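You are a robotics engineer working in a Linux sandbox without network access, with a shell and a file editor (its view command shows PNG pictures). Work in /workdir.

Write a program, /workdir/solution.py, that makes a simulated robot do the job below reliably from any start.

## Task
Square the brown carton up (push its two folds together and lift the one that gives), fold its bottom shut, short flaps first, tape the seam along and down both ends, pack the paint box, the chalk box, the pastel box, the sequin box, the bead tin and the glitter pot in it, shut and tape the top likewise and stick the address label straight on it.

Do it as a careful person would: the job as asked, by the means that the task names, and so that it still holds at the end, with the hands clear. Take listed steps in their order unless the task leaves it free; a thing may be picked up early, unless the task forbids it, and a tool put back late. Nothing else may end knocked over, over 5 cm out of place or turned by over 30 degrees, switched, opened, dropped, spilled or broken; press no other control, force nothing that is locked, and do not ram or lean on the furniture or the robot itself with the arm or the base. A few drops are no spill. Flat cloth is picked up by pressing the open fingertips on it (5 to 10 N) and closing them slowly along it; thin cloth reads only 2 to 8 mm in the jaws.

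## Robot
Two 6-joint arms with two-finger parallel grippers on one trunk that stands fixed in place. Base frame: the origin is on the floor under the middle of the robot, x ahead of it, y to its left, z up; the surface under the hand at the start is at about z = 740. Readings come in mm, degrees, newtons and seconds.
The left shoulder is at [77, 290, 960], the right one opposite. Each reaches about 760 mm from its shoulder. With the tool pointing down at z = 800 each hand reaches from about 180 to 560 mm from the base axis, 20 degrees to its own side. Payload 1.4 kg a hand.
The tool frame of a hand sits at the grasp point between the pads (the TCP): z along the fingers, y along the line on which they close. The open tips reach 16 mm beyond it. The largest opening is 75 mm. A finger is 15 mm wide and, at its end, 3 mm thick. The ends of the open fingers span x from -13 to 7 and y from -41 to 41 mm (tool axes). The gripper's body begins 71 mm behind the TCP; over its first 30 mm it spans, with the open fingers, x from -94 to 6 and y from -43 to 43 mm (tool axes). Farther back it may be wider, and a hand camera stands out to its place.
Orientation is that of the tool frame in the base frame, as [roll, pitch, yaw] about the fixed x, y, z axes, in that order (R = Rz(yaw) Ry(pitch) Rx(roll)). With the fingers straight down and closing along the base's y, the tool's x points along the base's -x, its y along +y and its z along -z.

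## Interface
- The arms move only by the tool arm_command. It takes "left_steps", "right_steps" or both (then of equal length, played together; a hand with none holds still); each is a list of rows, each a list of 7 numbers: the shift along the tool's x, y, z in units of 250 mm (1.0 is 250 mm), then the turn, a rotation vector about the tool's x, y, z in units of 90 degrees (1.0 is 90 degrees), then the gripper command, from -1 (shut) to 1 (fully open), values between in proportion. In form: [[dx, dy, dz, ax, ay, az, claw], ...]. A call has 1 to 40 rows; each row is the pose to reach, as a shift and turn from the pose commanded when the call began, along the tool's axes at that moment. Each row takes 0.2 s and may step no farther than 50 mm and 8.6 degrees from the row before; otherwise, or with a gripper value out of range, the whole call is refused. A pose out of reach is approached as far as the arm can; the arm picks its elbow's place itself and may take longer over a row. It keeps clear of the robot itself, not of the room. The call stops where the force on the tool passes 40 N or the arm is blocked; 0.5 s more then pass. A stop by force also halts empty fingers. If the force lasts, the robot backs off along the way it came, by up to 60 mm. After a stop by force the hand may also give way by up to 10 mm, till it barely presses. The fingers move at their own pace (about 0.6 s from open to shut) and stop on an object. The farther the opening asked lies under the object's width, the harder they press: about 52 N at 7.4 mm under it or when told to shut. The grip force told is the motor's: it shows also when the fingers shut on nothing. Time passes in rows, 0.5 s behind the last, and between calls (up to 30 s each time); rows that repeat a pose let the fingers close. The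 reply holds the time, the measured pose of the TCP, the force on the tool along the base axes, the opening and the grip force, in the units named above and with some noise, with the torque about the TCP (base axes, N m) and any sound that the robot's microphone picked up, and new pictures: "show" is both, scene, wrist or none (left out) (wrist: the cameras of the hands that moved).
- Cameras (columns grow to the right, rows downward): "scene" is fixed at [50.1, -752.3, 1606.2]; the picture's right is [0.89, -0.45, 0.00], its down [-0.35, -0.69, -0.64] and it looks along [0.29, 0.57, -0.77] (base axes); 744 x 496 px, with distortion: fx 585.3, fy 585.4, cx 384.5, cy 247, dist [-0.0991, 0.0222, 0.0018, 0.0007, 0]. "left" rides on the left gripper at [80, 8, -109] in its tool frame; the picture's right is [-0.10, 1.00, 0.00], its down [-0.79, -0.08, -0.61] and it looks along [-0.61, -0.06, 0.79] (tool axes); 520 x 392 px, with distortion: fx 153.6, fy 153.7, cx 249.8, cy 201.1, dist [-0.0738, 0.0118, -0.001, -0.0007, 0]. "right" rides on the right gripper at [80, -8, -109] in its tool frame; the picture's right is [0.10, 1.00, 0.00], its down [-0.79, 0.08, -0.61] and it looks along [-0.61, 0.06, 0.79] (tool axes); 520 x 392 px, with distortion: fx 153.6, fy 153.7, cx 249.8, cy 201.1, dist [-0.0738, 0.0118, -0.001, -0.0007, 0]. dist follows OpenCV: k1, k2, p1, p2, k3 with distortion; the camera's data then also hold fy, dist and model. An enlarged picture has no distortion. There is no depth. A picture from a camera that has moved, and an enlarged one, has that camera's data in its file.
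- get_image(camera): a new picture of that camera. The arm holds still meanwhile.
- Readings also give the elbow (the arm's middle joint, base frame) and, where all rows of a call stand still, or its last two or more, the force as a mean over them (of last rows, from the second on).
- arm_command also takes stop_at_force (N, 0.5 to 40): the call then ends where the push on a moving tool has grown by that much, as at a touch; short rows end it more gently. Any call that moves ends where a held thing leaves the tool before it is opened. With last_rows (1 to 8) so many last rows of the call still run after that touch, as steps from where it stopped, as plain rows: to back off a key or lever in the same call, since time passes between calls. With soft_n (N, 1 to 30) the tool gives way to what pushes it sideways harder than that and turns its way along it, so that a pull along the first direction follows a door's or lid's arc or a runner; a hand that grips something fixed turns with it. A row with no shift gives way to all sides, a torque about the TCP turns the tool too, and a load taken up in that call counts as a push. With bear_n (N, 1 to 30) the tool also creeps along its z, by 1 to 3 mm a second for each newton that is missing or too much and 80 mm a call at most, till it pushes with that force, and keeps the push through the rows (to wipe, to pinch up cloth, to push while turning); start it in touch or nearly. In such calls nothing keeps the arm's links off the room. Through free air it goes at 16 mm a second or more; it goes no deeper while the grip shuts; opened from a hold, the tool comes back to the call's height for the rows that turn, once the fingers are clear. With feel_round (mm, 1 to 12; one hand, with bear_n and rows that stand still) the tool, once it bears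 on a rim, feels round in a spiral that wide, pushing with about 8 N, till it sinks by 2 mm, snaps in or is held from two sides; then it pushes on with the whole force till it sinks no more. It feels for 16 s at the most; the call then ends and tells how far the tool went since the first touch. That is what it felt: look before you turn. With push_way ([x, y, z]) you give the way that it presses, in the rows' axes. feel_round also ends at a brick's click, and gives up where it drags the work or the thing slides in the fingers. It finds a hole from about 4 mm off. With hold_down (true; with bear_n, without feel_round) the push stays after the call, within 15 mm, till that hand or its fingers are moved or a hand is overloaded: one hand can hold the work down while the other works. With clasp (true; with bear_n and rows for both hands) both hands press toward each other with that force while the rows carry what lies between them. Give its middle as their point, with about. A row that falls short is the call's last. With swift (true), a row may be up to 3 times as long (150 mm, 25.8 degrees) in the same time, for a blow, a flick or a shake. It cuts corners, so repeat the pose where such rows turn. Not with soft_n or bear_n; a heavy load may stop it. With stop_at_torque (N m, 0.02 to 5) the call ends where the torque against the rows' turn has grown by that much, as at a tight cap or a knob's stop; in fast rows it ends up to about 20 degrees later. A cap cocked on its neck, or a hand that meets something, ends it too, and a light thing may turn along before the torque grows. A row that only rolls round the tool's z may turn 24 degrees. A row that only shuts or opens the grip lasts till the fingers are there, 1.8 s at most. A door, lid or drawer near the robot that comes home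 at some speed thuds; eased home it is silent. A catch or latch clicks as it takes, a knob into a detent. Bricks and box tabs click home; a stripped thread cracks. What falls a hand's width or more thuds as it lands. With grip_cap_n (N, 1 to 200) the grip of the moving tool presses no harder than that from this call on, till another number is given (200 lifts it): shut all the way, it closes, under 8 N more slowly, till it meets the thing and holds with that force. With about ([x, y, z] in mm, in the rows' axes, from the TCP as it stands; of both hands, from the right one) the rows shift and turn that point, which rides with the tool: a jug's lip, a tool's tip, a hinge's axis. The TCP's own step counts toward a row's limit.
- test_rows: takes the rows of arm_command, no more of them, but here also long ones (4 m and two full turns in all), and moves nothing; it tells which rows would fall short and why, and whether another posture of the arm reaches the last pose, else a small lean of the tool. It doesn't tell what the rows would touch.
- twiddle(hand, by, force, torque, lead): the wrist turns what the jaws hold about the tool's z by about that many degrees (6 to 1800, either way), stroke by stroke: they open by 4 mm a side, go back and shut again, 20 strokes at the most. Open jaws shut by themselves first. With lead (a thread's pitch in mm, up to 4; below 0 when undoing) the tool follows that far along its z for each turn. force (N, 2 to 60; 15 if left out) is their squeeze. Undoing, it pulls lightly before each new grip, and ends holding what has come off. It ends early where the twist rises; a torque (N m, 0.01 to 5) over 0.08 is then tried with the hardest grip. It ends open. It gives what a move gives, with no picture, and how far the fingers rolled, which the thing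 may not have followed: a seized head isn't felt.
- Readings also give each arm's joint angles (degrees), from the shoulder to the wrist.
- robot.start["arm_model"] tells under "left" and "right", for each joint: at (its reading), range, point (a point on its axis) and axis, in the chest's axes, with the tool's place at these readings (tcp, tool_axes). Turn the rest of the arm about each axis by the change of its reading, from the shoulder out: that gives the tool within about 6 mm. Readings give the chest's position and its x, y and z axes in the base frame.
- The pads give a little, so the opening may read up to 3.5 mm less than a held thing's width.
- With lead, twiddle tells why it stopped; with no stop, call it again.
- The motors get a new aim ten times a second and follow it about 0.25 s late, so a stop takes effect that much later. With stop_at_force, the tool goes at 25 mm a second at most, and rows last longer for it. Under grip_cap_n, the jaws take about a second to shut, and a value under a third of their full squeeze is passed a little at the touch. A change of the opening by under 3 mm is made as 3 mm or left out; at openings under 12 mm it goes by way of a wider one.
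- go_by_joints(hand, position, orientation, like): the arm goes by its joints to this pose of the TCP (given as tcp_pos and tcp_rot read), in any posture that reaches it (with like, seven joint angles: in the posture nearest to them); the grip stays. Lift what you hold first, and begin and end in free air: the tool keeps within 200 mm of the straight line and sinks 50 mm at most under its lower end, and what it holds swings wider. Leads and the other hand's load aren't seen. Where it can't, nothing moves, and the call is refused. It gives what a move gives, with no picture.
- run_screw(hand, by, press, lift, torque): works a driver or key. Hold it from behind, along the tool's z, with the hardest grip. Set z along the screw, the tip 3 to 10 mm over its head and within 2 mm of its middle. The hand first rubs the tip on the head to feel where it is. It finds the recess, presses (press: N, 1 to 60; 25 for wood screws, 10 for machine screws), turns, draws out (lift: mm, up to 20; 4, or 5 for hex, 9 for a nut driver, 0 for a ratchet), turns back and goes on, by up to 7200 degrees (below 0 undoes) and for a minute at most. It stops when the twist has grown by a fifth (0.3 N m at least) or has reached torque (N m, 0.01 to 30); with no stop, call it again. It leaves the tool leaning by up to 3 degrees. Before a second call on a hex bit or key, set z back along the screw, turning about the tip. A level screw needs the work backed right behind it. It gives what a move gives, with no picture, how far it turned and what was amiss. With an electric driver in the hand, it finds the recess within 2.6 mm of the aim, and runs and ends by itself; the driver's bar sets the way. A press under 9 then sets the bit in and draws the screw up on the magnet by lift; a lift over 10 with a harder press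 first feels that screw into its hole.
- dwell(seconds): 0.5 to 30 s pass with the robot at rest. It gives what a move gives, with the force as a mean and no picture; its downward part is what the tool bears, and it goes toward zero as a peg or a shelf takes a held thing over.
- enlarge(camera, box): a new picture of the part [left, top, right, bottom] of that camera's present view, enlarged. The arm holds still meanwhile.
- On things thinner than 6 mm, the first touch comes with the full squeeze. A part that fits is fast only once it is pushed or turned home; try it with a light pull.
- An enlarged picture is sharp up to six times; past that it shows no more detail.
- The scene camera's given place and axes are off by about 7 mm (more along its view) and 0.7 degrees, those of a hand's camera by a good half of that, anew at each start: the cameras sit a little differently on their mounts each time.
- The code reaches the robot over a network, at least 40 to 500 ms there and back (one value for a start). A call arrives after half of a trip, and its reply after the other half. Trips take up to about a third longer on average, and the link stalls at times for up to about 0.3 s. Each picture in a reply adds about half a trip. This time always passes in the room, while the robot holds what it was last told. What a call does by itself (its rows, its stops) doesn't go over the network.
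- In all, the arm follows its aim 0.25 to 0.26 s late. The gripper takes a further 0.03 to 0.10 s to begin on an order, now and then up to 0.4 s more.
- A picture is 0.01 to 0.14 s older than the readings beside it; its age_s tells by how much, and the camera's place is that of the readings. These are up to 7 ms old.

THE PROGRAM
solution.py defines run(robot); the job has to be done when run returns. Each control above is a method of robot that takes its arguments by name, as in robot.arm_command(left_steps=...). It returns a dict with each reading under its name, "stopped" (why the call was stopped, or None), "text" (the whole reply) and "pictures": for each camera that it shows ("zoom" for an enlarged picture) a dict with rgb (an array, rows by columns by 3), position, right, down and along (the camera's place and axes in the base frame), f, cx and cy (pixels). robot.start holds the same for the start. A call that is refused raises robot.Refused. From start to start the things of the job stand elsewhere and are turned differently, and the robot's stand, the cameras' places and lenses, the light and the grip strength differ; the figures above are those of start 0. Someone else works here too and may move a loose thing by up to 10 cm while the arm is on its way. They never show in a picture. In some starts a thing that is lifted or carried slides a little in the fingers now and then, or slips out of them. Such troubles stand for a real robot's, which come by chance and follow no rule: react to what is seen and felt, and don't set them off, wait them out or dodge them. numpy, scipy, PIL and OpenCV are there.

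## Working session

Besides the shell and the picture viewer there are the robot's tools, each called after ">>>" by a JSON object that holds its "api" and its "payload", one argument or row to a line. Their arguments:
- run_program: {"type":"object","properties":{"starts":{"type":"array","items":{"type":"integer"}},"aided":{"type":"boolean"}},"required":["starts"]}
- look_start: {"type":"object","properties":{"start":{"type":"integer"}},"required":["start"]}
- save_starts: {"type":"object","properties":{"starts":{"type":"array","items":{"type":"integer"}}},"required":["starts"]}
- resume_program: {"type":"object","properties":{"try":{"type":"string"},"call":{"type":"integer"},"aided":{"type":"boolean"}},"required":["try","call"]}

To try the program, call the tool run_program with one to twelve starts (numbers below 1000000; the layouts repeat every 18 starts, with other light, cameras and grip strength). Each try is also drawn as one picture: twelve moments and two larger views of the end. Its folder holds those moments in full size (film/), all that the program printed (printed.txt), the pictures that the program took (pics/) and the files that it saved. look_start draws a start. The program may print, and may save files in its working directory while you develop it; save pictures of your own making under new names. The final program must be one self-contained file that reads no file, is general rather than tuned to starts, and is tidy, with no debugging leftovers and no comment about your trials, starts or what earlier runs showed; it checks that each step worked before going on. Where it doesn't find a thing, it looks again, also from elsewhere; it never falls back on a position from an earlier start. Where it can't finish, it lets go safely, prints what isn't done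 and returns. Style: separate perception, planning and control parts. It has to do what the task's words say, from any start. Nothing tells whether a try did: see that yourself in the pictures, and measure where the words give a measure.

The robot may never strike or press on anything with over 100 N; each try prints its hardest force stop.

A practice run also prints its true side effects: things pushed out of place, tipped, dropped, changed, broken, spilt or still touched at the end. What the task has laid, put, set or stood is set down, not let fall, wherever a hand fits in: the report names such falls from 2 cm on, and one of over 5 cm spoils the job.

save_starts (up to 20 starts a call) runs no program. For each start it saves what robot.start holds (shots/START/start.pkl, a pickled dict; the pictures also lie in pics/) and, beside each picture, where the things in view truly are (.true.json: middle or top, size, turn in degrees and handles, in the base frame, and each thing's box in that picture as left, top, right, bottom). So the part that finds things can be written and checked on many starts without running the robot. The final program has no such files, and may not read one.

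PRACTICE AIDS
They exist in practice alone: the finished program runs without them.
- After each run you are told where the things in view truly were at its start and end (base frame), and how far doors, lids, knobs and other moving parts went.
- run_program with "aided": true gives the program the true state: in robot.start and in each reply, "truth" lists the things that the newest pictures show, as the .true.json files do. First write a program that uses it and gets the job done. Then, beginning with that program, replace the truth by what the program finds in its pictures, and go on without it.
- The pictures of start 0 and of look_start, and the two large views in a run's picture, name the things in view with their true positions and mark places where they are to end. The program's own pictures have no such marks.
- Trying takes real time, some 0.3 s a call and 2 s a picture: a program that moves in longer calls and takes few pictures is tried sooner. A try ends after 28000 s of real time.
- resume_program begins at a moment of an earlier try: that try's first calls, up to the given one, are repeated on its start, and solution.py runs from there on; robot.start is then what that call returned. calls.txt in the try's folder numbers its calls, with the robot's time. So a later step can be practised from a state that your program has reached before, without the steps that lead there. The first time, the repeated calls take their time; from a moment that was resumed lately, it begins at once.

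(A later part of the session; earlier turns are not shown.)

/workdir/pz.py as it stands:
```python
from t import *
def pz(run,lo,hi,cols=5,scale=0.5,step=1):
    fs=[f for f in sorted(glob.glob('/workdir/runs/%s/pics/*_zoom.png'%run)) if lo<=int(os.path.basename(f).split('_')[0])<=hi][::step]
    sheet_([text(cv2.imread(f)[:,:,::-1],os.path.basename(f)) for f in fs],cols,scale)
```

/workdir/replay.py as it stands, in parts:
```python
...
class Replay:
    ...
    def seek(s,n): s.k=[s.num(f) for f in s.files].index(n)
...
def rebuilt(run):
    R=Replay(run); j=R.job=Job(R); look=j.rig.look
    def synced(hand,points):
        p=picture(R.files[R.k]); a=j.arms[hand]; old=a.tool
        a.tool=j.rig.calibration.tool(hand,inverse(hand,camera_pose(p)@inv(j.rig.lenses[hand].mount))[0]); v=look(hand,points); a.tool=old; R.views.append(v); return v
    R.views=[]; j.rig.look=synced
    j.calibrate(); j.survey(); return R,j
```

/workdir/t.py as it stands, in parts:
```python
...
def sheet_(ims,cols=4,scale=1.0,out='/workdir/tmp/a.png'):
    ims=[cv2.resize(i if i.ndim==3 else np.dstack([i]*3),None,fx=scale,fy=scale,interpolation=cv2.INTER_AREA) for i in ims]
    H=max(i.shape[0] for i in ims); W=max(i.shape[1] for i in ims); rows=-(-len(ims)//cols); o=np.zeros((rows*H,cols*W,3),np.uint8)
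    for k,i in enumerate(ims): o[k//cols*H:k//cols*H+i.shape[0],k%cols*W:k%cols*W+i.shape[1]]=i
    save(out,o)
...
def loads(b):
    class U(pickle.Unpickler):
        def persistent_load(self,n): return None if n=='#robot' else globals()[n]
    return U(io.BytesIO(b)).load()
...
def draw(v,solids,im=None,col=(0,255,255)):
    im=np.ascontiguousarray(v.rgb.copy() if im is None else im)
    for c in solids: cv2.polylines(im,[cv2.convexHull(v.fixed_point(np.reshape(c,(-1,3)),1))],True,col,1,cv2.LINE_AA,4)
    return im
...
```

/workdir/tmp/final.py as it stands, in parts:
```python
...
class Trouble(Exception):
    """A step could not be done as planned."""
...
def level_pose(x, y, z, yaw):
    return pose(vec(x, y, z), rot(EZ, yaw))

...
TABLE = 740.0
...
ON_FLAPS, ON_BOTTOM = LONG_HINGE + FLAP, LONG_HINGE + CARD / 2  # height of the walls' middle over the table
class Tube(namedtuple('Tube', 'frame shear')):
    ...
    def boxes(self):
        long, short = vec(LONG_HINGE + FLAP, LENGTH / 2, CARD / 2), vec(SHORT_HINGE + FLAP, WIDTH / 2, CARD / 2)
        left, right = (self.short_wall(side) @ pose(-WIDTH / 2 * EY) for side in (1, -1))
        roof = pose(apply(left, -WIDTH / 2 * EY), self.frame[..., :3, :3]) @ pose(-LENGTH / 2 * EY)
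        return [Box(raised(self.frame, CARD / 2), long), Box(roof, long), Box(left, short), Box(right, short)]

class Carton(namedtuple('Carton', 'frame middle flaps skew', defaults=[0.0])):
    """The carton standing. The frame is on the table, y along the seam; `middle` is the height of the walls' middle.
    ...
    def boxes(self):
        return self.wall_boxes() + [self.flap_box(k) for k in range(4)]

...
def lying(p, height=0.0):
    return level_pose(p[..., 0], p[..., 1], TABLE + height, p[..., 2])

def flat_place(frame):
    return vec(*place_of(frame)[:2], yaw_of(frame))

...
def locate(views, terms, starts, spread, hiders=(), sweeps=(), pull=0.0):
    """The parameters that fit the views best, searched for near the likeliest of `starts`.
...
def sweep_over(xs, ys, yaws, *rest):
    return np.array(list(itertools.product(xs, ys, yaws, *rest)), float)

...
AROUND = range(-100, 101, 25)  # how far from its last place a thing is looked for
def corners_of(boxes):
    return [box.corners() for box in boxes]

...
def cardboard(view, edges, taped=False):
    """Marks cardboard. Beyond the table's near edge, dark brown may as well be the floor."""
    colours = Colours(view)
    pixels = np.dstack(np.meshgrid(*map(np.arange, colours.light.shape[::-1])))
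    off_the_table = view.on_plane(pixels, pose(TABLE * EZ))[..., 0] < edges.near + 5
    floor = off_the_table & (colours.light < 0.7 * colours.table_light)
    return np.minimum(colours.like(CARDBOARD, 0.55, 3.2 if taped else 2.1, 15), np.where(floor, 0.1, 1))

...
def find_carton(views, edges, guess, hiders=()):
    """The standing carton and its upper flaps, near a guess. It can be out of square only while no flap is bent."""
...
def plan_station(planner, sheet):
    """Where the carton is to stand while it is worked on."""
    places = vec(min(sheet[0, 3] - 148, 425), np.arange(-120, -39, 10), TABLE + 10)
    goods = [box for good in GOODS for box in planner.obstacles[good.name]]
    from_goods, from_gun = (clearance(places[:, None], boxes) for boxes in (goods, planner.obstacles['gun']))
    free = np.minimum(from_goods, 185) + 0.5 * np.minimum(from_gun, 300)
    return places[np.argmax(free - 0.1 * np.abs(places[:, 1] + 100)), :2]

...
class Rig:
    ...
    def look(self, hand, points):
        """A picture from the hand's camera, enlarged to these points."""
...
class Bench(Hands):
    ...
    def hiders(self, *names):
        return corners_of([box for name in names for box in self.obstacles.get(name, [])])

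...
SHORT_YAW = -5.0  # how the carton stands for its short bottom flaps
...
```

View /workdir/tmp/a.png

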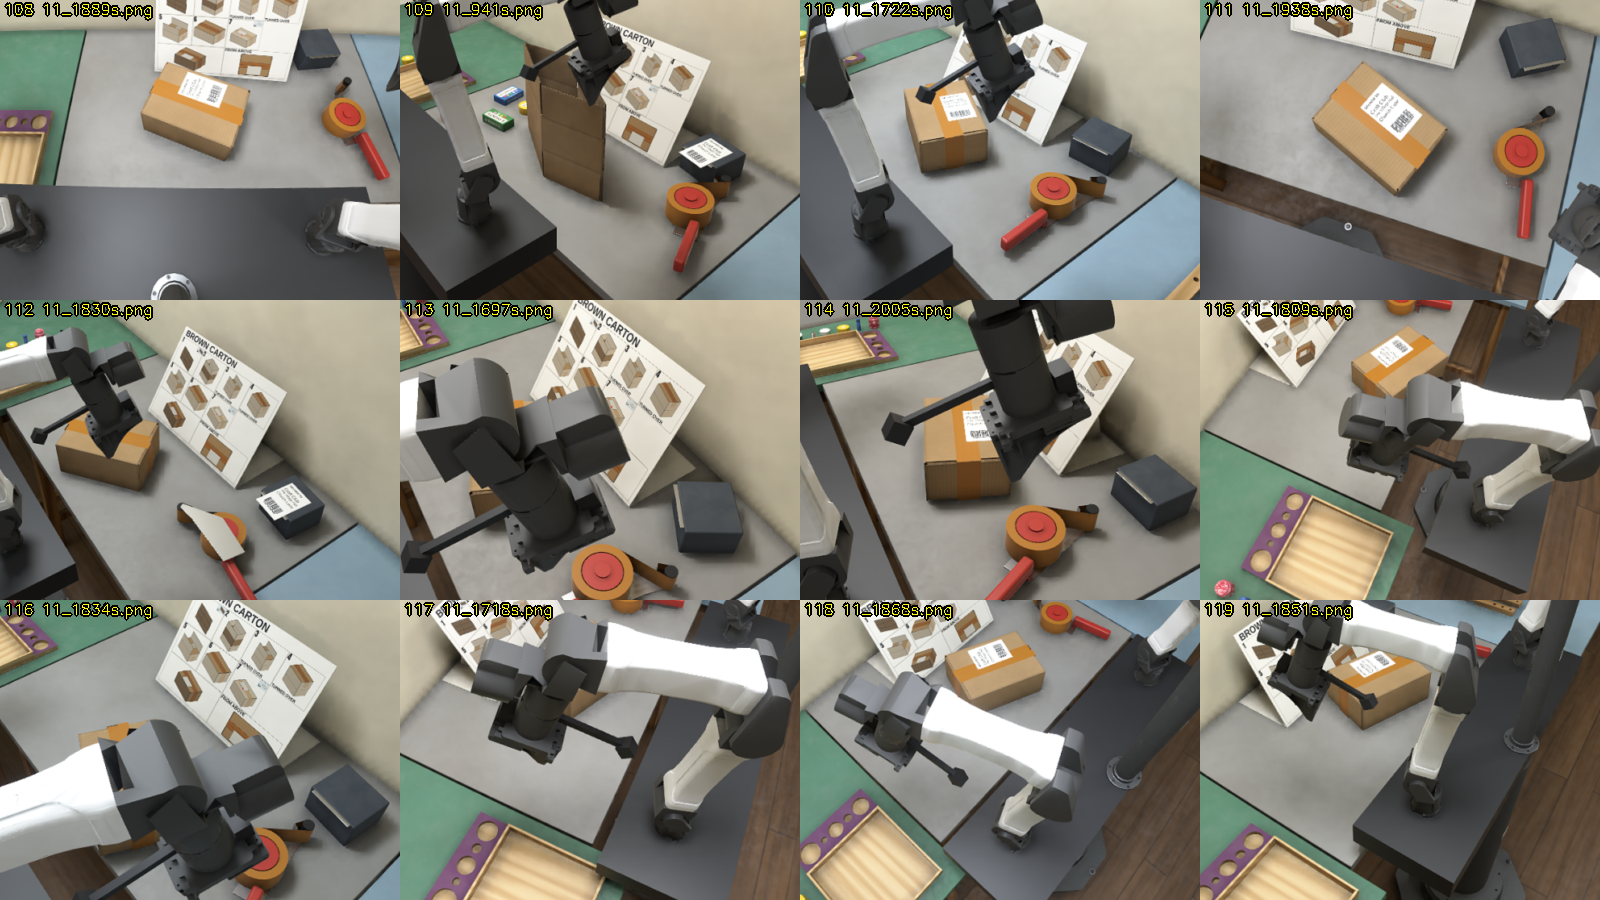

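View /workdir/tmp/b.png

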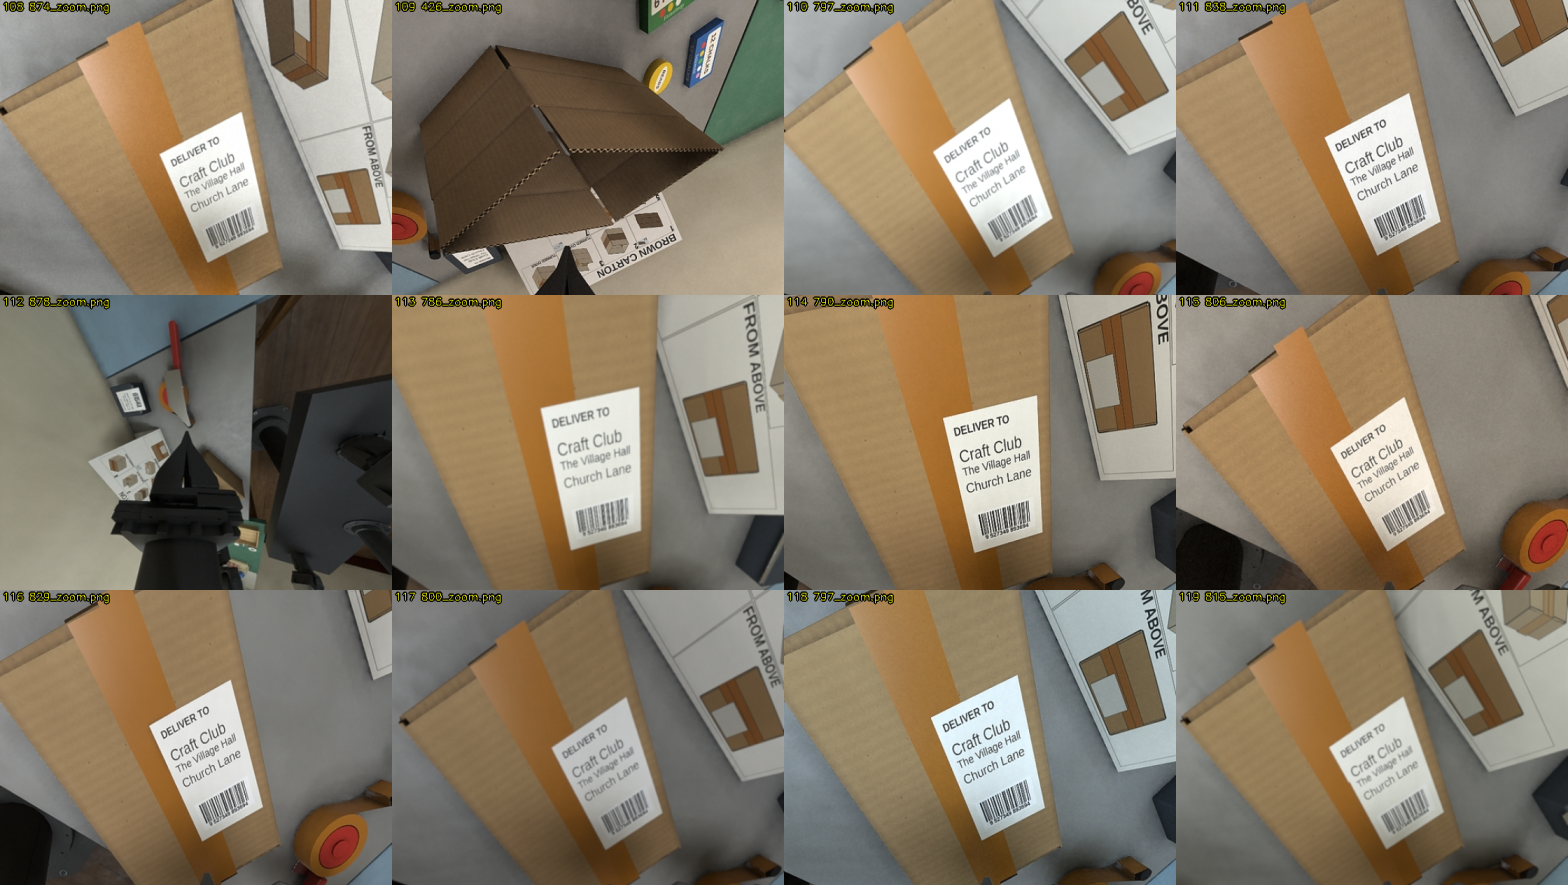

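```bash
cd /workdir && cat mk; sed -n 1,200p dev.py | head -150; grep -n "def locate" -A42 m/d_see.py
```

```text
#!/bin/bash
# ./mk [extra.py ...]   env: R="run.start:state ..."  U=until
cd /workdir; cat m/*.py dev.py "$@" > solution.py
[ -n "$U" ] && echo "UNTIL = $U" >> solution.py
echo "VERBOSE = True" >> solution.py; [ -n "$W" ] && echo "WATCH = ($W); SNAP = ${SN:-0}" >> solution.py
[ -n "$R" ] && python3 - $R <<'P'
import sys,pickle,zlib,base64,glob
out=[]
for a in sys.argv[1:]:
    t,k,*u=a.split(':'); t,s=(t+'.*').split('.')[:2]; d=glob.glob(f'/workdir/runs/{int(t):03d}_start{s}')[0]
    n,b=pickle.load(open(d+'/states.pkl','rb'))[k]
    out.append((n,base64.b64encode(zlib.compress(b)).decode(),int(u[0]) if u else None)); print('resume',d.split('/')[-1],n)
open('/workdir/solution.py','a').write('\nRESUMES=%r\n'%out)
P
python3 -m py_compile solution.py; date +%T


# ---------------------------------------------------------------- development only
import pickle, io, traceback, base64, zlib, time, os
np.set_printoptions(precision=1, suppress=True, linewidth=170)
_logf = open('dev.txt', 'w')
def say(*a): print(*a, file=_logf, flush=True)
RESUMES = []; RESUME = None; UNTIL = None; VERBOSE = False; KEEP = True
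class _P(pickle.Pickler):
    def persistent_id(self, o):
        if isinstance(o, Rec): return '#robot'
        if isinstance(o, type) and globals().get(o.__name__) is o and o.__module__ == Trouble.__module__: return o.__name__
def dumps(o):
    b = io.BytesIO(); _P(b).dump(o); return b.getvalue()
def loads(b, robot=None):
    u = pickle.Unpickler(io.BytesIO(b))
    class U(pickle.Unpickler):
        def persistent_load(self, n): return robot if n == '#robot' else globals()[n]
    return U(io.BytesIO(b)).load()
class Rec:
    def __init__(self, robot):
        self.robot, self.start, self.Refused = robot, robot.start, robot.Refused
        self.n = RESUME[0] if RESUME else 0; self.truth = {}; self.truth_seen = {}; self.fresh = {}; self.log = []; self.states = {}; self.t = 0; self.views = 0; self.tag = ''
        self.note(robot.start)
    def note(self, r):
        self.t = r.get('t', self.t)
        if r.get('pictures'):
            self.fresh = {k['name']: k for k in r.get('truth') or []}; self.truth.update(self.fresh); self.truth_seen.update(self.fresh)
    def __getattr__(self, name):
        f = getattr(self.robot, name)
        def g(**kw):
            try: r = f(**kw)
            except self.Refused as e: say('  REFUSED', name, e); raise
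            self.n += 1; self.note(r)
            if name not in ('enlarge', 'get_image'):
                extra = [l for l in r['text'].split('\n') if not l.startswith(('stops so far', 't:', 'left_', 'right_', 'chest', 'left joints', 'right joints', 'truth'))]
                if extra and not extra[0].startswith('heard: rip'): say('  !', self.n, name, ' | '.join(extra)[:260])
            self.log.append((self.n, name, kw, {k: v for k, v in r.items() if k not in ('pictures', 'truth')}))
            return r
        return g
_look, _move = Rig.look, Rig.move
def look(self, hand, points):
    v = _look(self, hand, points); R = self.robot; R.views += 1
    if KEEP: open('v%03d.pkl' % R.n, 'wb').write(dumps(dict(view=v, truth=R.fresh, tag=R.tag, calibration=self.calibration.values, t=R.t)))
    return v
def move(self, paths, **kw):
    s = _move(self, paths, **kw)
    if VERBOSE:
        for h in paths:
            a = self.arms[h]
            say('  mv', self.robot.n, h[0], a.tip.round(), 'err', (a.tip - apply(a.goal, FINGERTIP)).round(), '%.0fd' % gap(a.tool, a.goal)[1], 'F', a.force.round(), 'w', a.wrench[:3].round(), 'o', a.opening)
    return s
Rig.look, Rig.move = look, move
def tcarton(t):
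    ab=lambda n:''.join(w[0] for w in n.split()[2:4]); o=''
    a,b=t.get('brown carton left wall'),t.get('brown carton right wall'); k=t.get('brown carton')
    if k: o+="T%s "%k.get("tilt")
    if a and b: a,b=vec(*a['centre']),vec(*b['centre']); o+='mid %s yaw %.1f '%((a+b)/2,heading(a-b)-90)
    return o+' '.join('%s:%.0f'%(ab(n),k['now']) for n,k in sorted(t.items()) if 'carton' in n and 'now' in k and 'back wall' not in n and 'right wall' not in n)
def peek(job,cams=('scene',)):
    t={}
    for c in cams: t.update({k['name']:k for k in job.rig.robot.get_image(camera=c).get('truth') or []})
    say('   PEEK',job.rig.robot.n,tcarton(t)); return t
def snap(job,at,size=400,cam='scene'):
    R=job.rig.robot; p=R.start['pictures'].get('scene') or R.get_image(camera='scene')['pictures']['scene']; l=apply(inv(camera_pose(p)),at); u=l[:2]/l[2]*p['f']+(p['cx'],p['cy']); h=size/2*p['f']/l[2]*vec(1.5,1); u=np.clip(u,h,(744,496)-h)
    cv2.imwrite('snap%04d.png'%R.n,R.enlarge(camera='scene',box=[int(v) for v in(*(u-h),*(u+h))])['pictures']['zoom']['rgb'][:,:,::-1])
def _wrap(name,report):
    f=getattr(Bench,name)
    def g(self,*a,**k):
        R=self.rig.robot; R.truth_seen={}; r=f(self,*a,**k); say('  SEE',R.n,name[4:],report(self,R.truth_seen,*a)); return r
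    setattr(Bench,name,g)
def _d(frame,k,turn=0): return str(np.r_[place_of(frame)[:2]-k['centre'][:2],wrap(yaw_of(frame)-k['yaw']-turn,180)]) if k else '-'
_wrap('see_tube',lambda j,t:'%s %.0f | %s'%(flat_place(j.tube.frame),j.tube.shear,tcarton(t)))
_wrap('see_carton',lambda j,t,*a:'%s %s sk %.0f | %s'%(flat_place(j.carton.frame),j.carton.flaps.round(),j.carton.skew,tcarton(t)))
_wrap('see_gun',lambda j,t:'%s err %s'%(flat_place(j.gun),_d(j.gun@pose((-141.5,50.5,0)),t.get('red tape gun'))))
_wrap('see_label',lambda j,t:'%s err %s'%(flat_place(j.label),_d(j.label,t.get('address label'),90)))
_wrap('see_good',lambda j,t,g:'%s %s err %s'%(g.name,flat_place(j.goods[g]),_d(j.goods[g],t.get(g.name))))
_locate=locate; SCORES=[]
def locate(*a,**k):
    f=_locate(*a,**k)
    if VERBOSE or (f.agreement<0.6 and len(f.value)!=3): say('     fit',f.value.round(),'%.2f %.2f'%f[1:])
    return f
class FRESH: pass
FRESH = FRESH(); FRESH.packed = []; FRESH.reaches = dict.fromkeys(GOODS, 0); FRESH.label_laid = False
def checkpoint(job, name, index):
    R = job.rig.robot; R.states[name] = (R.n, dumps((job, index, R.truth))); pickle.dump(R.states, open('states.pkl', 'wb'))
def run(robot):
    global RESUME, UNTIL
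    if RESUMES:
        RESUME = min(RESUMES, key=lambda r: sum(norm(place_of(a.read) - robot.start.get(h + '_tcp_pos', place_of(a.read))) for h, a in loads(zlib.decompress(base64.b64decode(r[1])))[0].arms.items()))
        UNTIL = RESUME[2] or UNTIL
    robot = Rec(robot); first = k = 0; t0 = time.time()
    if RESUME: job, first, robot.truth = loads(zlib.decompress(base64.b64decode(RESUME[1])), robot)
    else: job = Job(robot)
    for _a in job.arms.values(): vars(_a).setdefault('way_back', None)
    job.planner.calibration = job.rig.calibration
    if 'edges' not in vars(job.planner): job.planner.edges = Edges(*min([(539, -149, 155, 310), (577, -144, 200, 315), (603, -63, 195, 415), (646, 9, 245, 465), (641, -166, 245, 310), (567, 19, 200, 500), (619, 52, 195, 515), (702, -91, 295, 365), (658, -2, 295, 460), (588, -90, 195, 365), (588, -40, 200, 415), (546, 6, 160, 465), (633, 8, 245, 510), (537, -95, 160, 365), (538, -140, 155, 315), (598, 10, 245, 415), (665, -60, 245, 415), (626, 40, 245, 515)], key=lambda r: norm(place_of(job.sheet)[:2] - r[:2]))[2:]) if job.sheet is not None else None
    for _k, _v in vars(Job.__new__(Job) if 0 else FRESH).items(): vars(job).setdefault(_k, _v)
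    try:
        steps = job.steps()
        for k in range(first, len(steps)):
            checkpoint(job, str(k), k); robot.tag = str(k)
            if UNTIL is not None and k >= UNTIL: break
            say('== %d %s  call %d t %.0f real %.0f' % (k, steps[k][0], robot.n, robot.t, time.time() - t0))
            if not job.attempt(*steps[k]): checkpoint(job, 'e', k); return
        else: checkpoint(job, str(len(steps)), len(steps))
        if 'experiment' in globals(): experiment(job); checkpoint(job, 'x', k)
    except Exception: say(traceback.format_exc()); print('EXC', traceback.format_exc()[-300:]); checkpoint(job, 'e', k)
    finally:
        say('== end call %d t %.0f real %.0f views %d' % (robot.n, robot.t, time.time() - t0, robot.views)); pickle.dump(robot.log, open('log.pkl', 'wb'))
def folds(job):
    t={}
    for c in ('right','left'): t.update({k['name']:k for k in job.rig.robot.get_image(camera=c).get('truth') or []})
    o=[]
    for h,n in (('right','brown carton right wall'),('left','brown carton left wall')):
        k=t.get(n)
        if k: p=vec(*k['pivot']); p=2*vec(*k['centre'])-p if h=='right' else p; o.append('%s %s s=%.1f'%(h[0],apply(inv(job.arms[h].tool),p).round(),k['now']))
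    say('    FOLDS',*o)
WATCH = None; SNAP = 0
_hmove = Hands.move
def hmove(self, paths, **k):
    try: _hmove(self, paths, **k)
    finally:
        R = self.rig.robot
        if WATCH and WATCH[0] <= R.n <= WATCH[1]:
            t = {}
            for c in ('right', 'left', 'scene'):
                t.update({k['name']: k for k in R.get_image(camera=c).get('truth') or []})
                if 'brown carton left wall' in t and 'brown carton right wall' in t: break
            say('     W', R.n, tcarton(t))
            if SNAP: snap(self, np.mean([a.tip for a in self.arms.values() if a.hand in paths], 0), SNAP)
Hands.move = hmove
330:def locate(views, terms, starts, spread, hiders=(), sweeps=(), pull=0.0):
331-    """The parameters that fit the views best, searched for near the likeliest of `starts`.
332-
333-    Each term is a function that marks pixels of a view, and one that gives the shape which should cover them.
334-    `sweeps` names parameters with all the values to try for them;
335-    `pull` holds parameters near those of the first start.
336-    """
337-    starts, spread = np.atleast_2d(starts).astype(float), np.asarray(spread, float)
338-    images = [[marks(view) for view in views] for marks, _ in terms]
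339-    rough, fine = ([[Evidence(view, image, hiders, scale) for view, image in zip(views, some)] for some in images]
340-                   for scale in (0.25, 0.75))
341-
342-    def merit_by(evidences):
343-        merits = [covering(some, shape) for some, (_, shape) in zip(evidences, terms)]
344-        return lambda tried: sum(merit(tried) for merit in merits) - (pull * np.abs(tried - starts[0])).sum(-1)
345-
346-    merit = merit_by(rough)
347-    best, _ = max((search(merit, start, spread, 9, 96) for start in likeliest(starts, merit(starts), 30, 3)),
348-                  key=lambda f: f[1])
349-    for share in (0.6, 0.3) if sweeps else ():
350-        for index, values in sweeps:
351-            tried = np.tile(best, (len(values) + 1, 1))
352-            tried[1:, index] = values
353-            best = tried[np.argmax(merit(tried))]
354-        best, _ = search(merit, best, share * spread, 7, 96)
355-    best, _ = search(merit_by(fine), best, spread / 5, 8, 64)
356-    solids = terms[0][1](best[None])
357-    agreed, shown, whole = np.transpose([(e.sums(solids)[0], e.sums(solids, e.seen)[0], e.area(solids))
358-                                         for e in fine[0]])
359-    return Found(best, float(agreed.sum() / max(shown.sum(), 1)), float(np.max(shown / np.maximum(whole, 1))))
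360-
361-
362-def closed(image, view, millimetres):
363-    """The image with its dark gaps filled, up to about this size at a hand's distance."""
364-    size = int(millimetres * view.matrix[0, 0] / 300) // 2 * 2 + 3
365-    return cv2.morphologyEx(image.astype(np.float32), cv2.MORPH_CLOSE,
366-                            cv2.getStructuringElement(cv2.MORPH_ELLIPSE, (size, size)))
367-
368-
369-def hulls(mask, view, millimetres):
370-    """1 within the convex hull of each patch of the mask that is no larger than this on the table, else -1."""
371-    image = np.full(mask.shape, -1, np.float32)
372-    for contour in cv2.findContours(mask.astype(np.uint8), cv2.RETR_EXTERNAL, cv2.CHAIN_APPROX_SIMPLE)[0]:
```

```bash
cd /workdir && sed -n 268,312p runs/095_start109/calls.txt | cut -c1-110; ls runs/095_start109/pics | grep zoom.png | sort -n | tr '\n' ' ' | cut -c1-1500
```

```text
268 613.0 s arm_command
269 613.2 s enlarge
270 620.1 s arm_command
271 620.4 s enlarge
272 625.9 s arm_command
273 626.2 s enlarge
274 633.3 s arm_command
275 633.6 s enlarge
276 635.6 s arm_command
277 635.8 s enlarge
278 639.1 s arm_command
279 641.5 s arm_command
280 643.1 s arm_command
281 644.6 s arm_command
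282 650.8 s arm_command
283 651.0 s enlarge
284 653.0 s arm_command
285 653.2 s enlarge
286 660.3 s arm_command
287 660.6 s enlarge
288 666.1 s arm_command
289 666.4 s enlarge
290 672.7 s arm_command
291 673.0 s enlarge
292 678.5 s arm_command
293 678.8 s enlarge
294 685.5 s arm_command
295 685.7 s enlarge
296 687.7 s arm_command
297 687.9 s enlarge
298 694.0 s arm_command
299 694.3 s enlarge
300 698.0 s arm_command
301 698.3 s enlarge
302 701.2 s arm_command
303 701.5 s enlarge
304 705.2 s arm_command
305 705.4 s enlarge
306 709.3 s arm_command
307 709.6 s enlarge
308 721.0 s arm_command
309 723.0 s arm_command
310 725.0 s arm_command
311 726.9 s arm_command
312 730.3 s arm_command
007_zoom.png 010_zoom.png 013_zoom.png 015_zoom.png 018_zoom.png 021_zoom.png 023_zoom.png 026_zoom.png 034_zoom.png 037_zoom.png 039_zoom.png 042_zoom.png 045_zoom.png 047_zoom.png 050_zoom.png 053_zoom.png 055_zoom.png 058_zoom.png 060_zoom.png 063_zoom.png 065_zoom.png 068_zoom.png 070_zoom.png 073_zoom.png 075_zoom.png 078_zoom.png 080_zoom.png 083_zoom.png 085_zoom.png 101_zoom.png 103_zoom.png 106_zoom.png 108_zoom.png 123_zoom.png 126_zoom.png 128_zoom.png 130_zoom.png 143_zoom.png 147_zoom.png 150_zoom.png 152_zoom.png 166_zoom.png 169_zoom.png 189_zoom.png 191_zoom.png 222_zoom.png 224_zoom.png 239_zoom.png 241_zoom.png 243_zoom.png 245_zoom.png 256_zoom.png 258_zoom.png 260_zoom.png 262_zoom.png 306_zoom.png 308_zoom.png 311_zoom.png 313_zoom.png 315_zoom.png 317_zoom.png 319_zoom.png 321_zoom.png 328_zoom.png 330_zoom.png 332_zoom.png 334_zoom.png 336_zoom.png 339_zoom.png 341_zoom.png 343_zoom.png 345_zoom.png 347_zoom.png 349_zoom.png 351_zoom.png 354_zoom.png 364_zoom.png 366_zoom.png 377_zoom.png 379_zoom.png 381_zoom.png 383_zoom.png 385_zoom.png 397_zoom.png 399_zoom.png 411_zoom.png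 413_zoom.png 424_zoom.png 426_zoom.png 
```

```bash
cd /workdir && awk '{printf "%s:%s:%s ", $1,$2,substr($4,1,2)} NR>=215 && NR<=270 {}' runs/095_start109/calls.txt | tr ' ' '\n' | sed -n 205,270p | tr '\n' ' '; ./py - <<'E'
from pz import *
pz('095_start109',239,313,cols=4,scale=0.45)
E
```

```text
205:479.0:ar 206:479.2:en 207:487.1:ar 208:492.2:ar 209:494.0:ar 210:496.8:ar 211:505.2:ar 212:506.9:ar 213:510.3:ar 214:515.5:ar 215:515.8:en 216:521.7:ar 217:522.0:en 218:524.8:ar 219:525.1:en 220:526.6:ar 221:526.9:en 222:534.7:ar 223:538.1:ar 224:539.9:ar 225:541.3:ar 226:542.9:ar 227:544.2:ar 228:545.5:ar 229:546.8:ar 230:548.2:ar 231:549.6:ar 232:550.8:ar 233:552.4:ar 234:553.6:ar 235:554.8:ar 236:556.2:ar 237:557.5:ar 238:558.6:ar 239:560.2:ar 240:561.4:ar 241:562.8:ar 242:564.1:ar 243:565.3:ar 244:566.7:ar 245:567.9:ar 246:569.0:ar 247:570.4:ar 248:571.5:ar 249:572.7:ar 250:573.9:ar 251:575.3:ar 252:576.5:ar 253:577.7:ar 254:578.9:ar 255:580.0:ar 256:581.6:ar 257:583.4:ar 258:585.0:ar 259:586.2:ar 260:587.3:ar 261:592.6:ar 262:596.2:ar 263:596.5:en 264:600.1:ar 265:600.4:en 266:607.1:ar 267:607.4:en 268:613.0:ar 269:613.2:en 270:620.1:ar 
```

View /workdir/tmp/a.png

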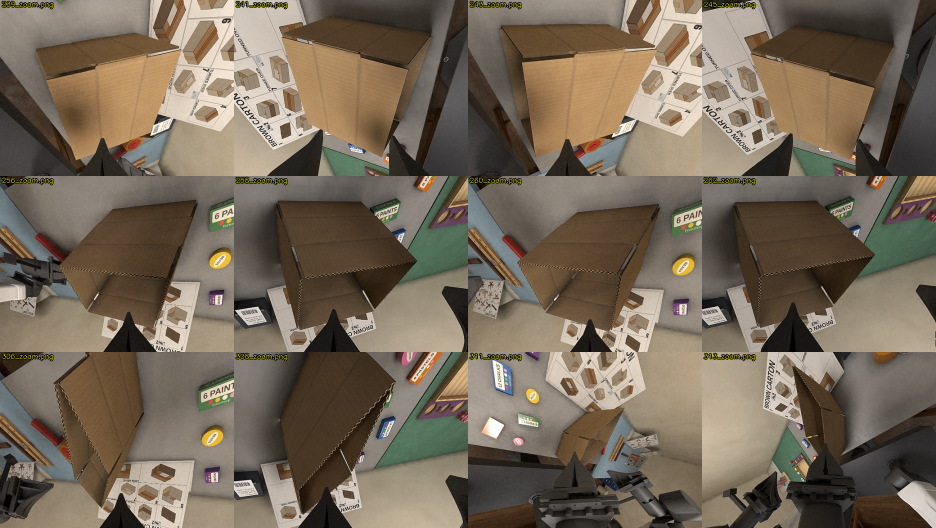

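```bash
cd /workdir && cat m/f_control.py; grep -n "^AROUND\|^def sweep_over" -A3 m/d_see.py m/a_geo.py; grep -n "def find_gun" -A26 m/d_see.py; grep -n "def plan_gun_grasp" -A50 m/e_plan2.py
```

```text
# ========================================================================================================== control
OUT_OF_REACH = 'out of reach'


class Arm:
    """What is known of one arm. `tool` and `goal` are true poses; `read` and `sent` are in the motors' terms."""

    def __init__(self, hand):
        self.hand, self.load, self.wrench, self.adrift = hand, NO_LOAD, np.zeros(6), True
        self.q = self.read = self.tool = self.goal = self.sent = None
        self.opening = self.asked_opening = self.force = self.way_back = None

    def balls(self, opening=None, loaded=True):
        own = hand_balls(self.opening if opening is None else opening)
        return np.vstack([own[:-CAMERA_BALLS], self.load.balls[:None if loaded else 0], own[-CAMERA_BALLS:]])

    def halt(self):
        """After a stop the robot commands the pose that it has measured."""
        self.goal, self.sent, self.wrench, self.adrift = self.tool, self.read, np.zeros(6), True

    @property
    def tip(self):
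        return apply(self.tool, FINGERTIP)

    @property
    def idle(self):
        return self.load.weight == 0 and not self.wrench.any() and self.opening < self.asked_opening + 1.2


def far_short(text, poses):
    """Whether a call that told of a row out of reach has ended well short of the last of its poses."""
    misses = re.findall(r'row (\d+):[^)]*short by ([\d.]+) mm and ([\d.]+) degrees', text)
    return not misses or any(np.any(vec(*gap(poses[int(row) - 1], poses[-1])) + np.array(miss, float) > (8, 3))
                             for row, *miss in misses)


class Rig:
    """Moves the arms along paths of true poses and forces, and takes pictures with their cameras."""
    MOST_ROWS, LONGEST_STEP, WIDEST_TURN = 40, 48.0, 8.3

    def __init__(self, robot):
        self.robot, self.calibration, self.heard = robot, Calibration(), ''
        self.arms = {hand: Arm(hand) for hand in HANDS}
        self.take_in(robot.start)
        self.lenses = {hand: Lens(robot.start['pictures'][hand], self.arms[hand].read) for hand in HANDS}
        for arm in self.arms.values():
            arm.goal, arm.sent, arm.asked_opening = arm.tool, arm.read, arm.opening

    def take_in(self, reply):
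        for hand, arm in self.arms.items():
            if f'{hand}_tcp_pos' in reply:
                arm.read = pose(reply[f'{hand}_tcp_pos'],
                                Rotation.from_euler('xyz', reply[f'{hand}_tcp_rot'], degrees=True).as_matrix())
                arm.q = inverse(hand, arm.read)[0]
                arm.tool = self.calibration.tool(hand, arm.q)
                arm.opening = float(reply[f'{hand}_opening'])
                arm.force = np.array(reply.get(f'{hand}_mean force', reply[f'{hand}_wrist_force']), float)
        self.heard += ''.join(line for line in reply.get('text', '').splitlines() if line.startswith('heard'))
        return reply.get('stopped')

    def recalibrate(self, calibration):
        self.calibration = calibration
        for hand, arm in self.arms.items():
            arm.tool = arm.goal = calibration.tool(hand, arm.q)

    def commands(self, hand, path):
        """The poses to ask for: beyond the path by as much as the soft joints give under its forces and the load."""
        load = self.arms[hand].load
        wrenches = path.wrenches + Path.through(path.poses, EZ * load.weight, load.centre).wrenches
        q, _ = self.calibration.readings(hand, path.poses)
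        q = q + joint_give(hand, q, wrenches)
        return forward(hand, np.clip(q, JOINT_RANGE[:, 0] + (1, 1, 18, 1, 2, 1),
                                     JOINT_RANGE[:, 1] - (1, 1, 1, 1, 2, 1)))

    def move(self, paths, step=33.0, turn=6.8, hold=0, opening=None, **options):
        """Plays paths of equal length, one a hand, and tells why that was stopped, or None."""
        def counts(paths, step, turn):
            gaps = [gap(path.poses[:-1], path.poses[1:]) for path in paths]
            needed = np.max([np.maximum(distances / step, angles / turn) for distances, angles in gaps], 0)
            return np.ceil(needed + 1e-6).astype(int)

        def asked(hand):
            return Path.through(np.concatenate([self.arms[hand].sent[None], self.commands(hand, rows[hand].part(1))]))

        rows = {}
        for hand, path in paths.items():
            arm = self.arms[hand]
            path = path if isinstance(path, Path) else Path.through(path)
            rows[hand] = Path(arm.goal[None], arm.wrench[None]).then(path)
            if opening is not None:
                arm.asked_opening = opening
        cuts = counts([*rows.values(), *map(asked, rows)], 1.1 * step, 1.1 * turn)
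        rows = {hand: path.divided(cuts) for hand, path in rows.items()}
        commands = {hand: asked(hand) for hand in rows}
        cuts = counts(commands.values(), self.LONGEST_STEP, self.WIDEST_TURN)
        order = np.r_[1:cuts.sum() + 1, [cuts.sum()] * hold].astype(int)
        rows, commands = ({hand: path.divided(cuts) for hand, path in some.items()} for some in (rows, commands))
        for first in range(0, len(order), self.MOST_ROWS):
            some = order[first:first + self.MOST_ROWS]
            stopped = self.send({hand: path.poses[some] for hand, path in commands.items()}, options)
            for hand, path in rows.items():
                arm, last = self.arms[hand], some[-1]
                arm.goal, arm.sent, arm.wrench = path.poses[last], commands[hand].poses[last], path.wrenches[last]
            if stopped:
                for hand in rows if stopped == OUT_OF_REACH else HANDS:
                    self.arms[hand].halt()
                return stopped
        return None

    def send(self, commands, options):
        steps = {}
        for hand, poses in commands.items():
            local = inv(self.arms[hand].sent) @ poses
            claw = np.full(len(poses), np.clip(2 * self.arms[hand].asked_opening / FULL_OPENING - 1, -1, 1))
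            steps[f'{hand}_steps'] = np.column_stack([place_of(local) / 250, rotvec(local[:, :3, :3]) / 90,
                                                      claw]).tolist()
        reply = self.robot.arm_command(**steps, **options)
        short = [hand for hand in commands if f'{hand} hand out of reach' in reply['text']]
        for hand in short:
            self.arms[hand].adrift = True
        missed = any(far_short(reply['text'], commands[hand]) for hand in short)
        return self.take_in(reply) or (OUT_OF_REACH if missed else None)

    def anchor(self, hand):
        """In free air: makes the robot's commanded pose the one that is meant, where a stop may have parted them."""
        arm = self.arms[hand]
        distance, angle = gap(arm.read, arm.sent)
        if not arm.adrift and distance < 9 and angle < 3.5:
            return
        for goal, sent in ((arm.goal, self.commands(hand, Path.through(arm.goal))[0]), (arm.tool, arm.read)):
            angles = Rotation.from_matrix(sent[:3, :3]).as_euler('xyz', degrees=True)
            try:
                reply = self.robot.go_by_joints(hand=hand, position=place_of(sent).tolist(),
                                                orientation=angles.tolist())
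            except self.robot.Refused:
                continue
            arm.goal, arm.adrift = goal, bool(self.take_in(reply))
            arm.sent = arm.read if arm.adrift else sent
            return self.wait(0.6)

    def wait(self, seconds):
        self.take_in(self.robot.dwell(seconds=seconds))

    def grip(self, hand, opening, **options):
        """Sets the fingers and tells the opening that they come to."""
        arm = self.arms[hand]
        self.move({hand: Path(arm.goal[None], arm.wrench[None])}, hold=3, opening=opening, **options)
        return arm.opening

    def shut(self, hand, squeeze=200):
        """Shuts the fingers with no more than this force, and tells the opening that they come to."""
        return self.grip(hand, 0, grip_cap_n=squeeze)

    def look(self, hand, points):
        """A picture from the hand's camera, enlarged to these points."""
        lens, arm = self.lenses[hand], self.arms[hand]
        box = lens.box_around(apply_each(inv(arm.tool), points))
        picture = self.robot.enlarge(camera=hand, box=box)['pictures']['zoom']
        second = self.arms[OTHER[hand]]
        own = arm.balls(loaded=False)[:-CAMERA_BALLS]
        screens = [(apply_each(arm.tool, own[:, :3]), own[:, 3]),
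                   arm_balls(second.hand, inverse(second.hand, second.tool)[0], second.balls(loaded=False))]
        return View(picture, hand, lens, self.calibration, screens)


class Tracker:
    """Keeps a point of a tool on its way against unknown forces, with a force that it sums up from the point's errors.

    Where the point presses on a surface, an error that way tells where the surface is, and the way is shifted instead.
    """

    def __init__(self, arm, point=FINGERTIP, gain=0.5, limit=7.0):
        self.arm, self.point, self.gain, self.limit = arm, point, gain, limit
        self.trim, self.shift, self.pressing, self.force = np.zeros((4, 3))

    def path(self, poses, force, pressing=(0, 0, 0)):
        """`pressing` is the way that the point presses on a surface, if it does. The trim turns with the force."""
        self.trim = self.trim + np.cross(np.cross(unit(self.force), unit(force)), self.trim)
        self.pressing, self.force = unit(pressing), force
        self.trim = self.across(self.trim)
        return Path.through(shifted(poses, self.shift), force + self.trim, self.point)

    def across(self, v):
        return v - self.pressing * (self.pressing @ v)

    def learn(self):
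        """Takes the present error into account and tells how large it is."""
        error = apply(self.arm.goal, self.point) - apply(self.arm.tool, self.point)
        push = self.gain * point_stiffness(self.arm.hand, self.arm.q, self.point) @ self.across(error)
        self.trim = capped(self.across(self.trim + push), self.limit)
        self.shift = capped(self.shift - 0.8 * (error - self.across(error)), 18)
        return norm(error)


m/d_see.py:378:def sweep_over(xs, ys, yaws, *rest):
m/d_see.py-379-    return np.array(list(itertools.product(xs, ys, yaws, *rest)), float)
m/d_see.py-380-
m/d_see.py-381-
--
m/d_see.py:383:AROUND = range(-100, 101, 25)  # how far from its last place a thing is looked for
m/d_see.py-384-
m/d_see.py-385-
m/d_see.py-386-def corners_of(boxes):
495:def find_gun(views, guess=None, hiders=()):
496-    """The frame of the tape gun as it lies: roughly from its roll and its handle, then from its red parts alone."""
497-    def frame(p):
498-        return lying(p, GUN_LYING) @ inv(ROLL)
499-
500-    def red(view):
501-        return closed(Colours(view).like(RED, 0.45, 2, 25), view, 1)
502-
503-    def red_parts(p):
504-        return [drum(frame(p) @ HUB, HUB_RADIUS, 0, 0.1), Box.spanning(frame(p), *HANDLE).corners()]
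505-
506-    def coloured(view):
507-        return closed(np.maximum(Colours(view).like(TAPE_ROLL, 0.72, 2, 16), red(view)), view, 3)
508-
509-    def coloured_parts(p):
510-        return [drum(frame(p) @ ROLL, ROLL_RADIUS, -TAPE_WIDTH / 2, TAPE_WIDTH / 2), red_parts(p)[1]]
511-
512-    if guess is None:
513-        starts = sweep_over(range(250, 700, 25), range(-650, -150, 25), range(-45, 120, 15))
514-    else:
515-        starts = flat_place(guess @ ROLL) + sweep_over(range(-120, 121, 20), range(-120, 121, 20), range(-45, 46, 15))
516-    rough = locate(views, [(coloured, coloured_parts), (red, red_parts)], starts, (12, 12, 8), hiders)
517-    found = locate(views, [(red, red_parts)], rough.value, (5, 5, 3), hiders)
518-    return found._replace(value=frame(found.value))
519-
520-
521-def find_grip(view, tool, guess):
278:def plan_gun_grasp(planner, gun, grip):
279-    """The easiest grip near this one for the lying gun, and the margin that it leaves."""
280-    def build(p):
281-        return raised(gun @ gun_grip(grip + p * (0, 0, 1, 0))[:, None], vec(70, 0))
282-
283-    best, margin = planner.choose(planner.gauge('right', 50, touching=True, without=['gun'], other=None), build, (0,),
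284-                                  (1.5,), rounds=2)
285-    return grip + best * vec(0, 0, 1, 0), margin
286-
287-
288-def plan_gun_place(planner, gun, keep_clear):
289-    """A place near this one where the lying gun can be taken with either grip."""
290-    gauge = planner.gauge('right', 50, touching=True, without=['gun', 'carton'], other=None)
291-    boxes = keep_clear + planner.boxes(['gun', 'carton'])
292-    handle, balls = pose((TAPING_GRIP[0], 32.5, 0)), GUN_BALLS[:, :3]
293-    rightmost = apply_each(gun, balls)[:, 1].min()
294-
295-    def frames(p):
296-        return lying(p, GUN_LYING) @ inv(handle)
297-
298-    def build(p):
299-        return raised(frames(p)[:, None] @ gun_grip([TAPING_GRIP, TURNING_GRIP] * 2), vec(0, 0, 70, 70))
300-
301-    def cost(poses):
302-        points = apply_each(poses[:, 0] @ inv(gun_grip(TAPING_GRIP)), balls)
303-        free = np.min([(box.distance(points) - GUN_BALLS[:, 3]).min(-1) for box in boxes], 0)
304-        on_table = planner.edges.margin(apply(poses[:, :1] @ inv(gun_grip(TAPING_GRIP)), GUN_CENTRE))
305-        too_far_right = rightmost - 70 - points[..., 1].min(-1)
306-        return np.maximum(25 - free, 0) + 2 * np.maximum(75 - on_table, 0) + 0.5 * np.maximum(too_far_right, 0)
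307-
308-    here = flat_place(gun @ handle)
309-    return frames(planner.solve(gauge, build, here + (0, 0, 25), (40, 40, 30), 'turn the tape gun', cost, 0)[0])
310-
311-
312-def plan_gun_pull(planner, gun):
313-    """The right tips on the hub of the lying gun, sliding it to a free place where its handle is within reach."""
314-    shifts = grid(range(-165, 166, 30), range(-75, 196, 30), (0,))
315-    frames = shifted(gun, shifts)
316-    room = inverse('right', raised(frames @ gun_grip(TURNING_GRIP), 70))[1]
317-    balls = apply_each(frames, GUN_BALLS[:, :3])
318-    free = np.minimum(clearance(balls, planner.boxes(['gun'])), 70) + 2 * np.minimum(planner.edges.margin(balls), 0)
319-    shift = shifts[np.argmax(5 * np.minimum(room, 12) + free - 0.3 * norm(shifts))]
320-    points = place_of(gun @ HUB) + np.outer(np.linspace(0, 1, 9), shift)
321-    return plan_press(planner, 'right', pose(), points, (heading(points[0] - shoulder('right')), 65, 0), None, ['gun'])
322-
323-
324-# -------------------------------------------------------------------------------------------------------- the goods
325-# The goods go in two piles, to either side of the seam and clear of the short flaps' swing.
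326-PILES = {1: ('paint box', 'sequin box', 'bead tin'), -1: ('chalk box', 'pastel box', 'glitter pot')}
327-Pick = namedtuple('Pick', 'here there grip width margin')  # here, there, grip: the tool at both ends and on the good
328-
```

```bash
cd /workdir && cat > tmp/c1.py <<'E'
from replay import *
R,j=rebuilt('095_start109')
j.station=plan_station(j.planner,j.sheet)
def getv(n,hand):
    R.seek(n); return j.rig.look(hand,np.array([[400,0,800.],[450,50,900]]))
vs={n:getv(n,h) for n,h in [(260,'left'),(262,'right'),(306,'left'),(308,'right'),(311,'left'),(313,'right'),(424,'left'),(426,'right')]}
for v in vs.values(): v.__dict__.setdefault('x',0)
rb=j.rig.robot; j.rig.robot=None; del j.rig.look
import io
class P(pickle.Pickler):
    def persistent_id(self,o):
        if isinstance(o,type) and globals().get(o.__name__) is o and o.__module__==Trouble.__module__: return o.__name__
b=io.BytesIO(); P(b).dump((j,vs)); open('/workdir/tmp/j109.pkl','wb').write(b.getvalue())
print(j.station, flat_place(j.gun))
E
time ./py tmp/c1.py 2>&1 | tail -5; grep -h "  fit" runs/094_start10[0-4]/dev.txt | awk 'NF>=11' | awk '{print $(NF-1)}' | sort -n | awk '{a[NR]=$1} END{print NR,a[1],a[int(NR*.02)+1],a[int(NR*.1)],a[int(NR*.5)],a[NR]}'
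```

```text
  pic 311 left planned view differs by 283
  pic 313 right planned view differs by 328
  pic 424 left planned view differs by 314
  pic 426 right planned view differs by 359
[ 425. -120.] [ 542.7 -443.3   22. ]
165 0.74 0.76 0.78 0.88 0.96
real	0m36.760s
user	0m35.558s
sys	0m1.327s
```

```bash
cd /workdir && cat > tmp/c2.py <<'E'
from t import *
j,vs=loads(open('/workdir/tmp/j109.pkl','rb').read())
goal=level_pose(*j.station,TABLE,SHORT_YAW); E_=j.planner.edges; H=j.hiders('gun')
def find_sheared(views, edges, guess, hiders=()):
    def carton(p):
        return Carton(lying(p), guess.middle, 0 * p, p[..., 3])
    starts = np.r_[flat_place(guess.frame), 0] + sweep_over(AROUND, AROUND, range(-30, 31, 15), range(-70, 71, 20))
    found = locate(views, [(lambda view: cardboard(view, edges, False), lambda p: corners_of(carton(p).boxes()))], starts, (12, 12, 6, 8), hiders)
    return found._replace(value=carton(found.value))
ims=[]
for a,b in ((260,262),(306,308),(311,313),(424,426)):
    V=[vs[a],vs[b]]
    for fl in ((0,0,0,0),(89,0,89,0)):
        t0=time.time(); f=find_carton(V,E_,Carton(goal,ON_FLAPS,np.array(fl,float)),H); print(a,fl,flat_place(f.value.frame),f.value.flaps,f.value.skew,'%.2f %.2f'%f[1:],'%.1fs'%(time.time()-t0))
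    t0=time.time(); f=find_sheared(V,E_,Carton(goal,ON_FLAPS,np.zeros(4)),H); print(a,'sheared',flat_place(f.value.frame),f.value.skew,'%.2f %.2f'%f[1:],'%.1fs'%(time.time()-t0))
    ims+=[draw(v,corners_of(f.value.boxes())) for v in V]
sheet_(ims,4,0.6)
E
./py tmp/c2.py
```

```text
260 (0, 0, 0, 0) [ 420.1 -117.9   -4.7] [0. 0. 0. 0.] -8.963068819730118 0.94 0.96 0.9s
260 (89, 0, 89, 0) [ 420.  -116.    -4.8] [0. 0. 0. 0.] 0.0 0.90 0.96 0.9s
260 sheared [ 420.4 -119.1   -4.5] -8.6306790560894 0.90 0.95 1.3s
306 (0, 0, 0, 0) [ 382.1 -167.8   40.1] [ 18.6  91.4  34.5 -16.4] -43.785003796813804 0.75 0.86 0.8s
306 (89, 0, 89, 0) [ 334.2 -190.1   13.9] [15.2  0.  89.8  0. ] -0.0 0.36 0.80 0.9s
306 sheared [ 393.2 -173.1   43.1] -43.84977762672521 0.68 0.90 1.2s
311 (0, 0, 0, 0) [ 401.9 -146.7   30.1] [ 34.6   0.   22.3 -23.2] -27.968030778716933 0.62 0.89 0.9s
311 (89, 0, 89, 0) [ 391.4 -162.6   16.7] [ 89.   22.1  89.  -32.4] 0.0 0.50 0.91 1.2s
311 sheared [ 398.3 -141.2   43.8] -47.360642162895225 0.70 0.86 1.2s
424 (0, 0, 0, 0) [ 429.9 -157.2    7.8] [ 0.   0.  15.9 14.4] 40.77382694757878 0.90 0.96 1.3s
424 (89, 0, 89, 0) [ 474.2 -113.7  -25.6] [42.5  0.   0.  35.1] 0.0 0.89 0.97 1.0s
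424 sheared [ 417.6 -158.2  -25.2] -51.26483296547952 0.91 0.95 1.1s
```

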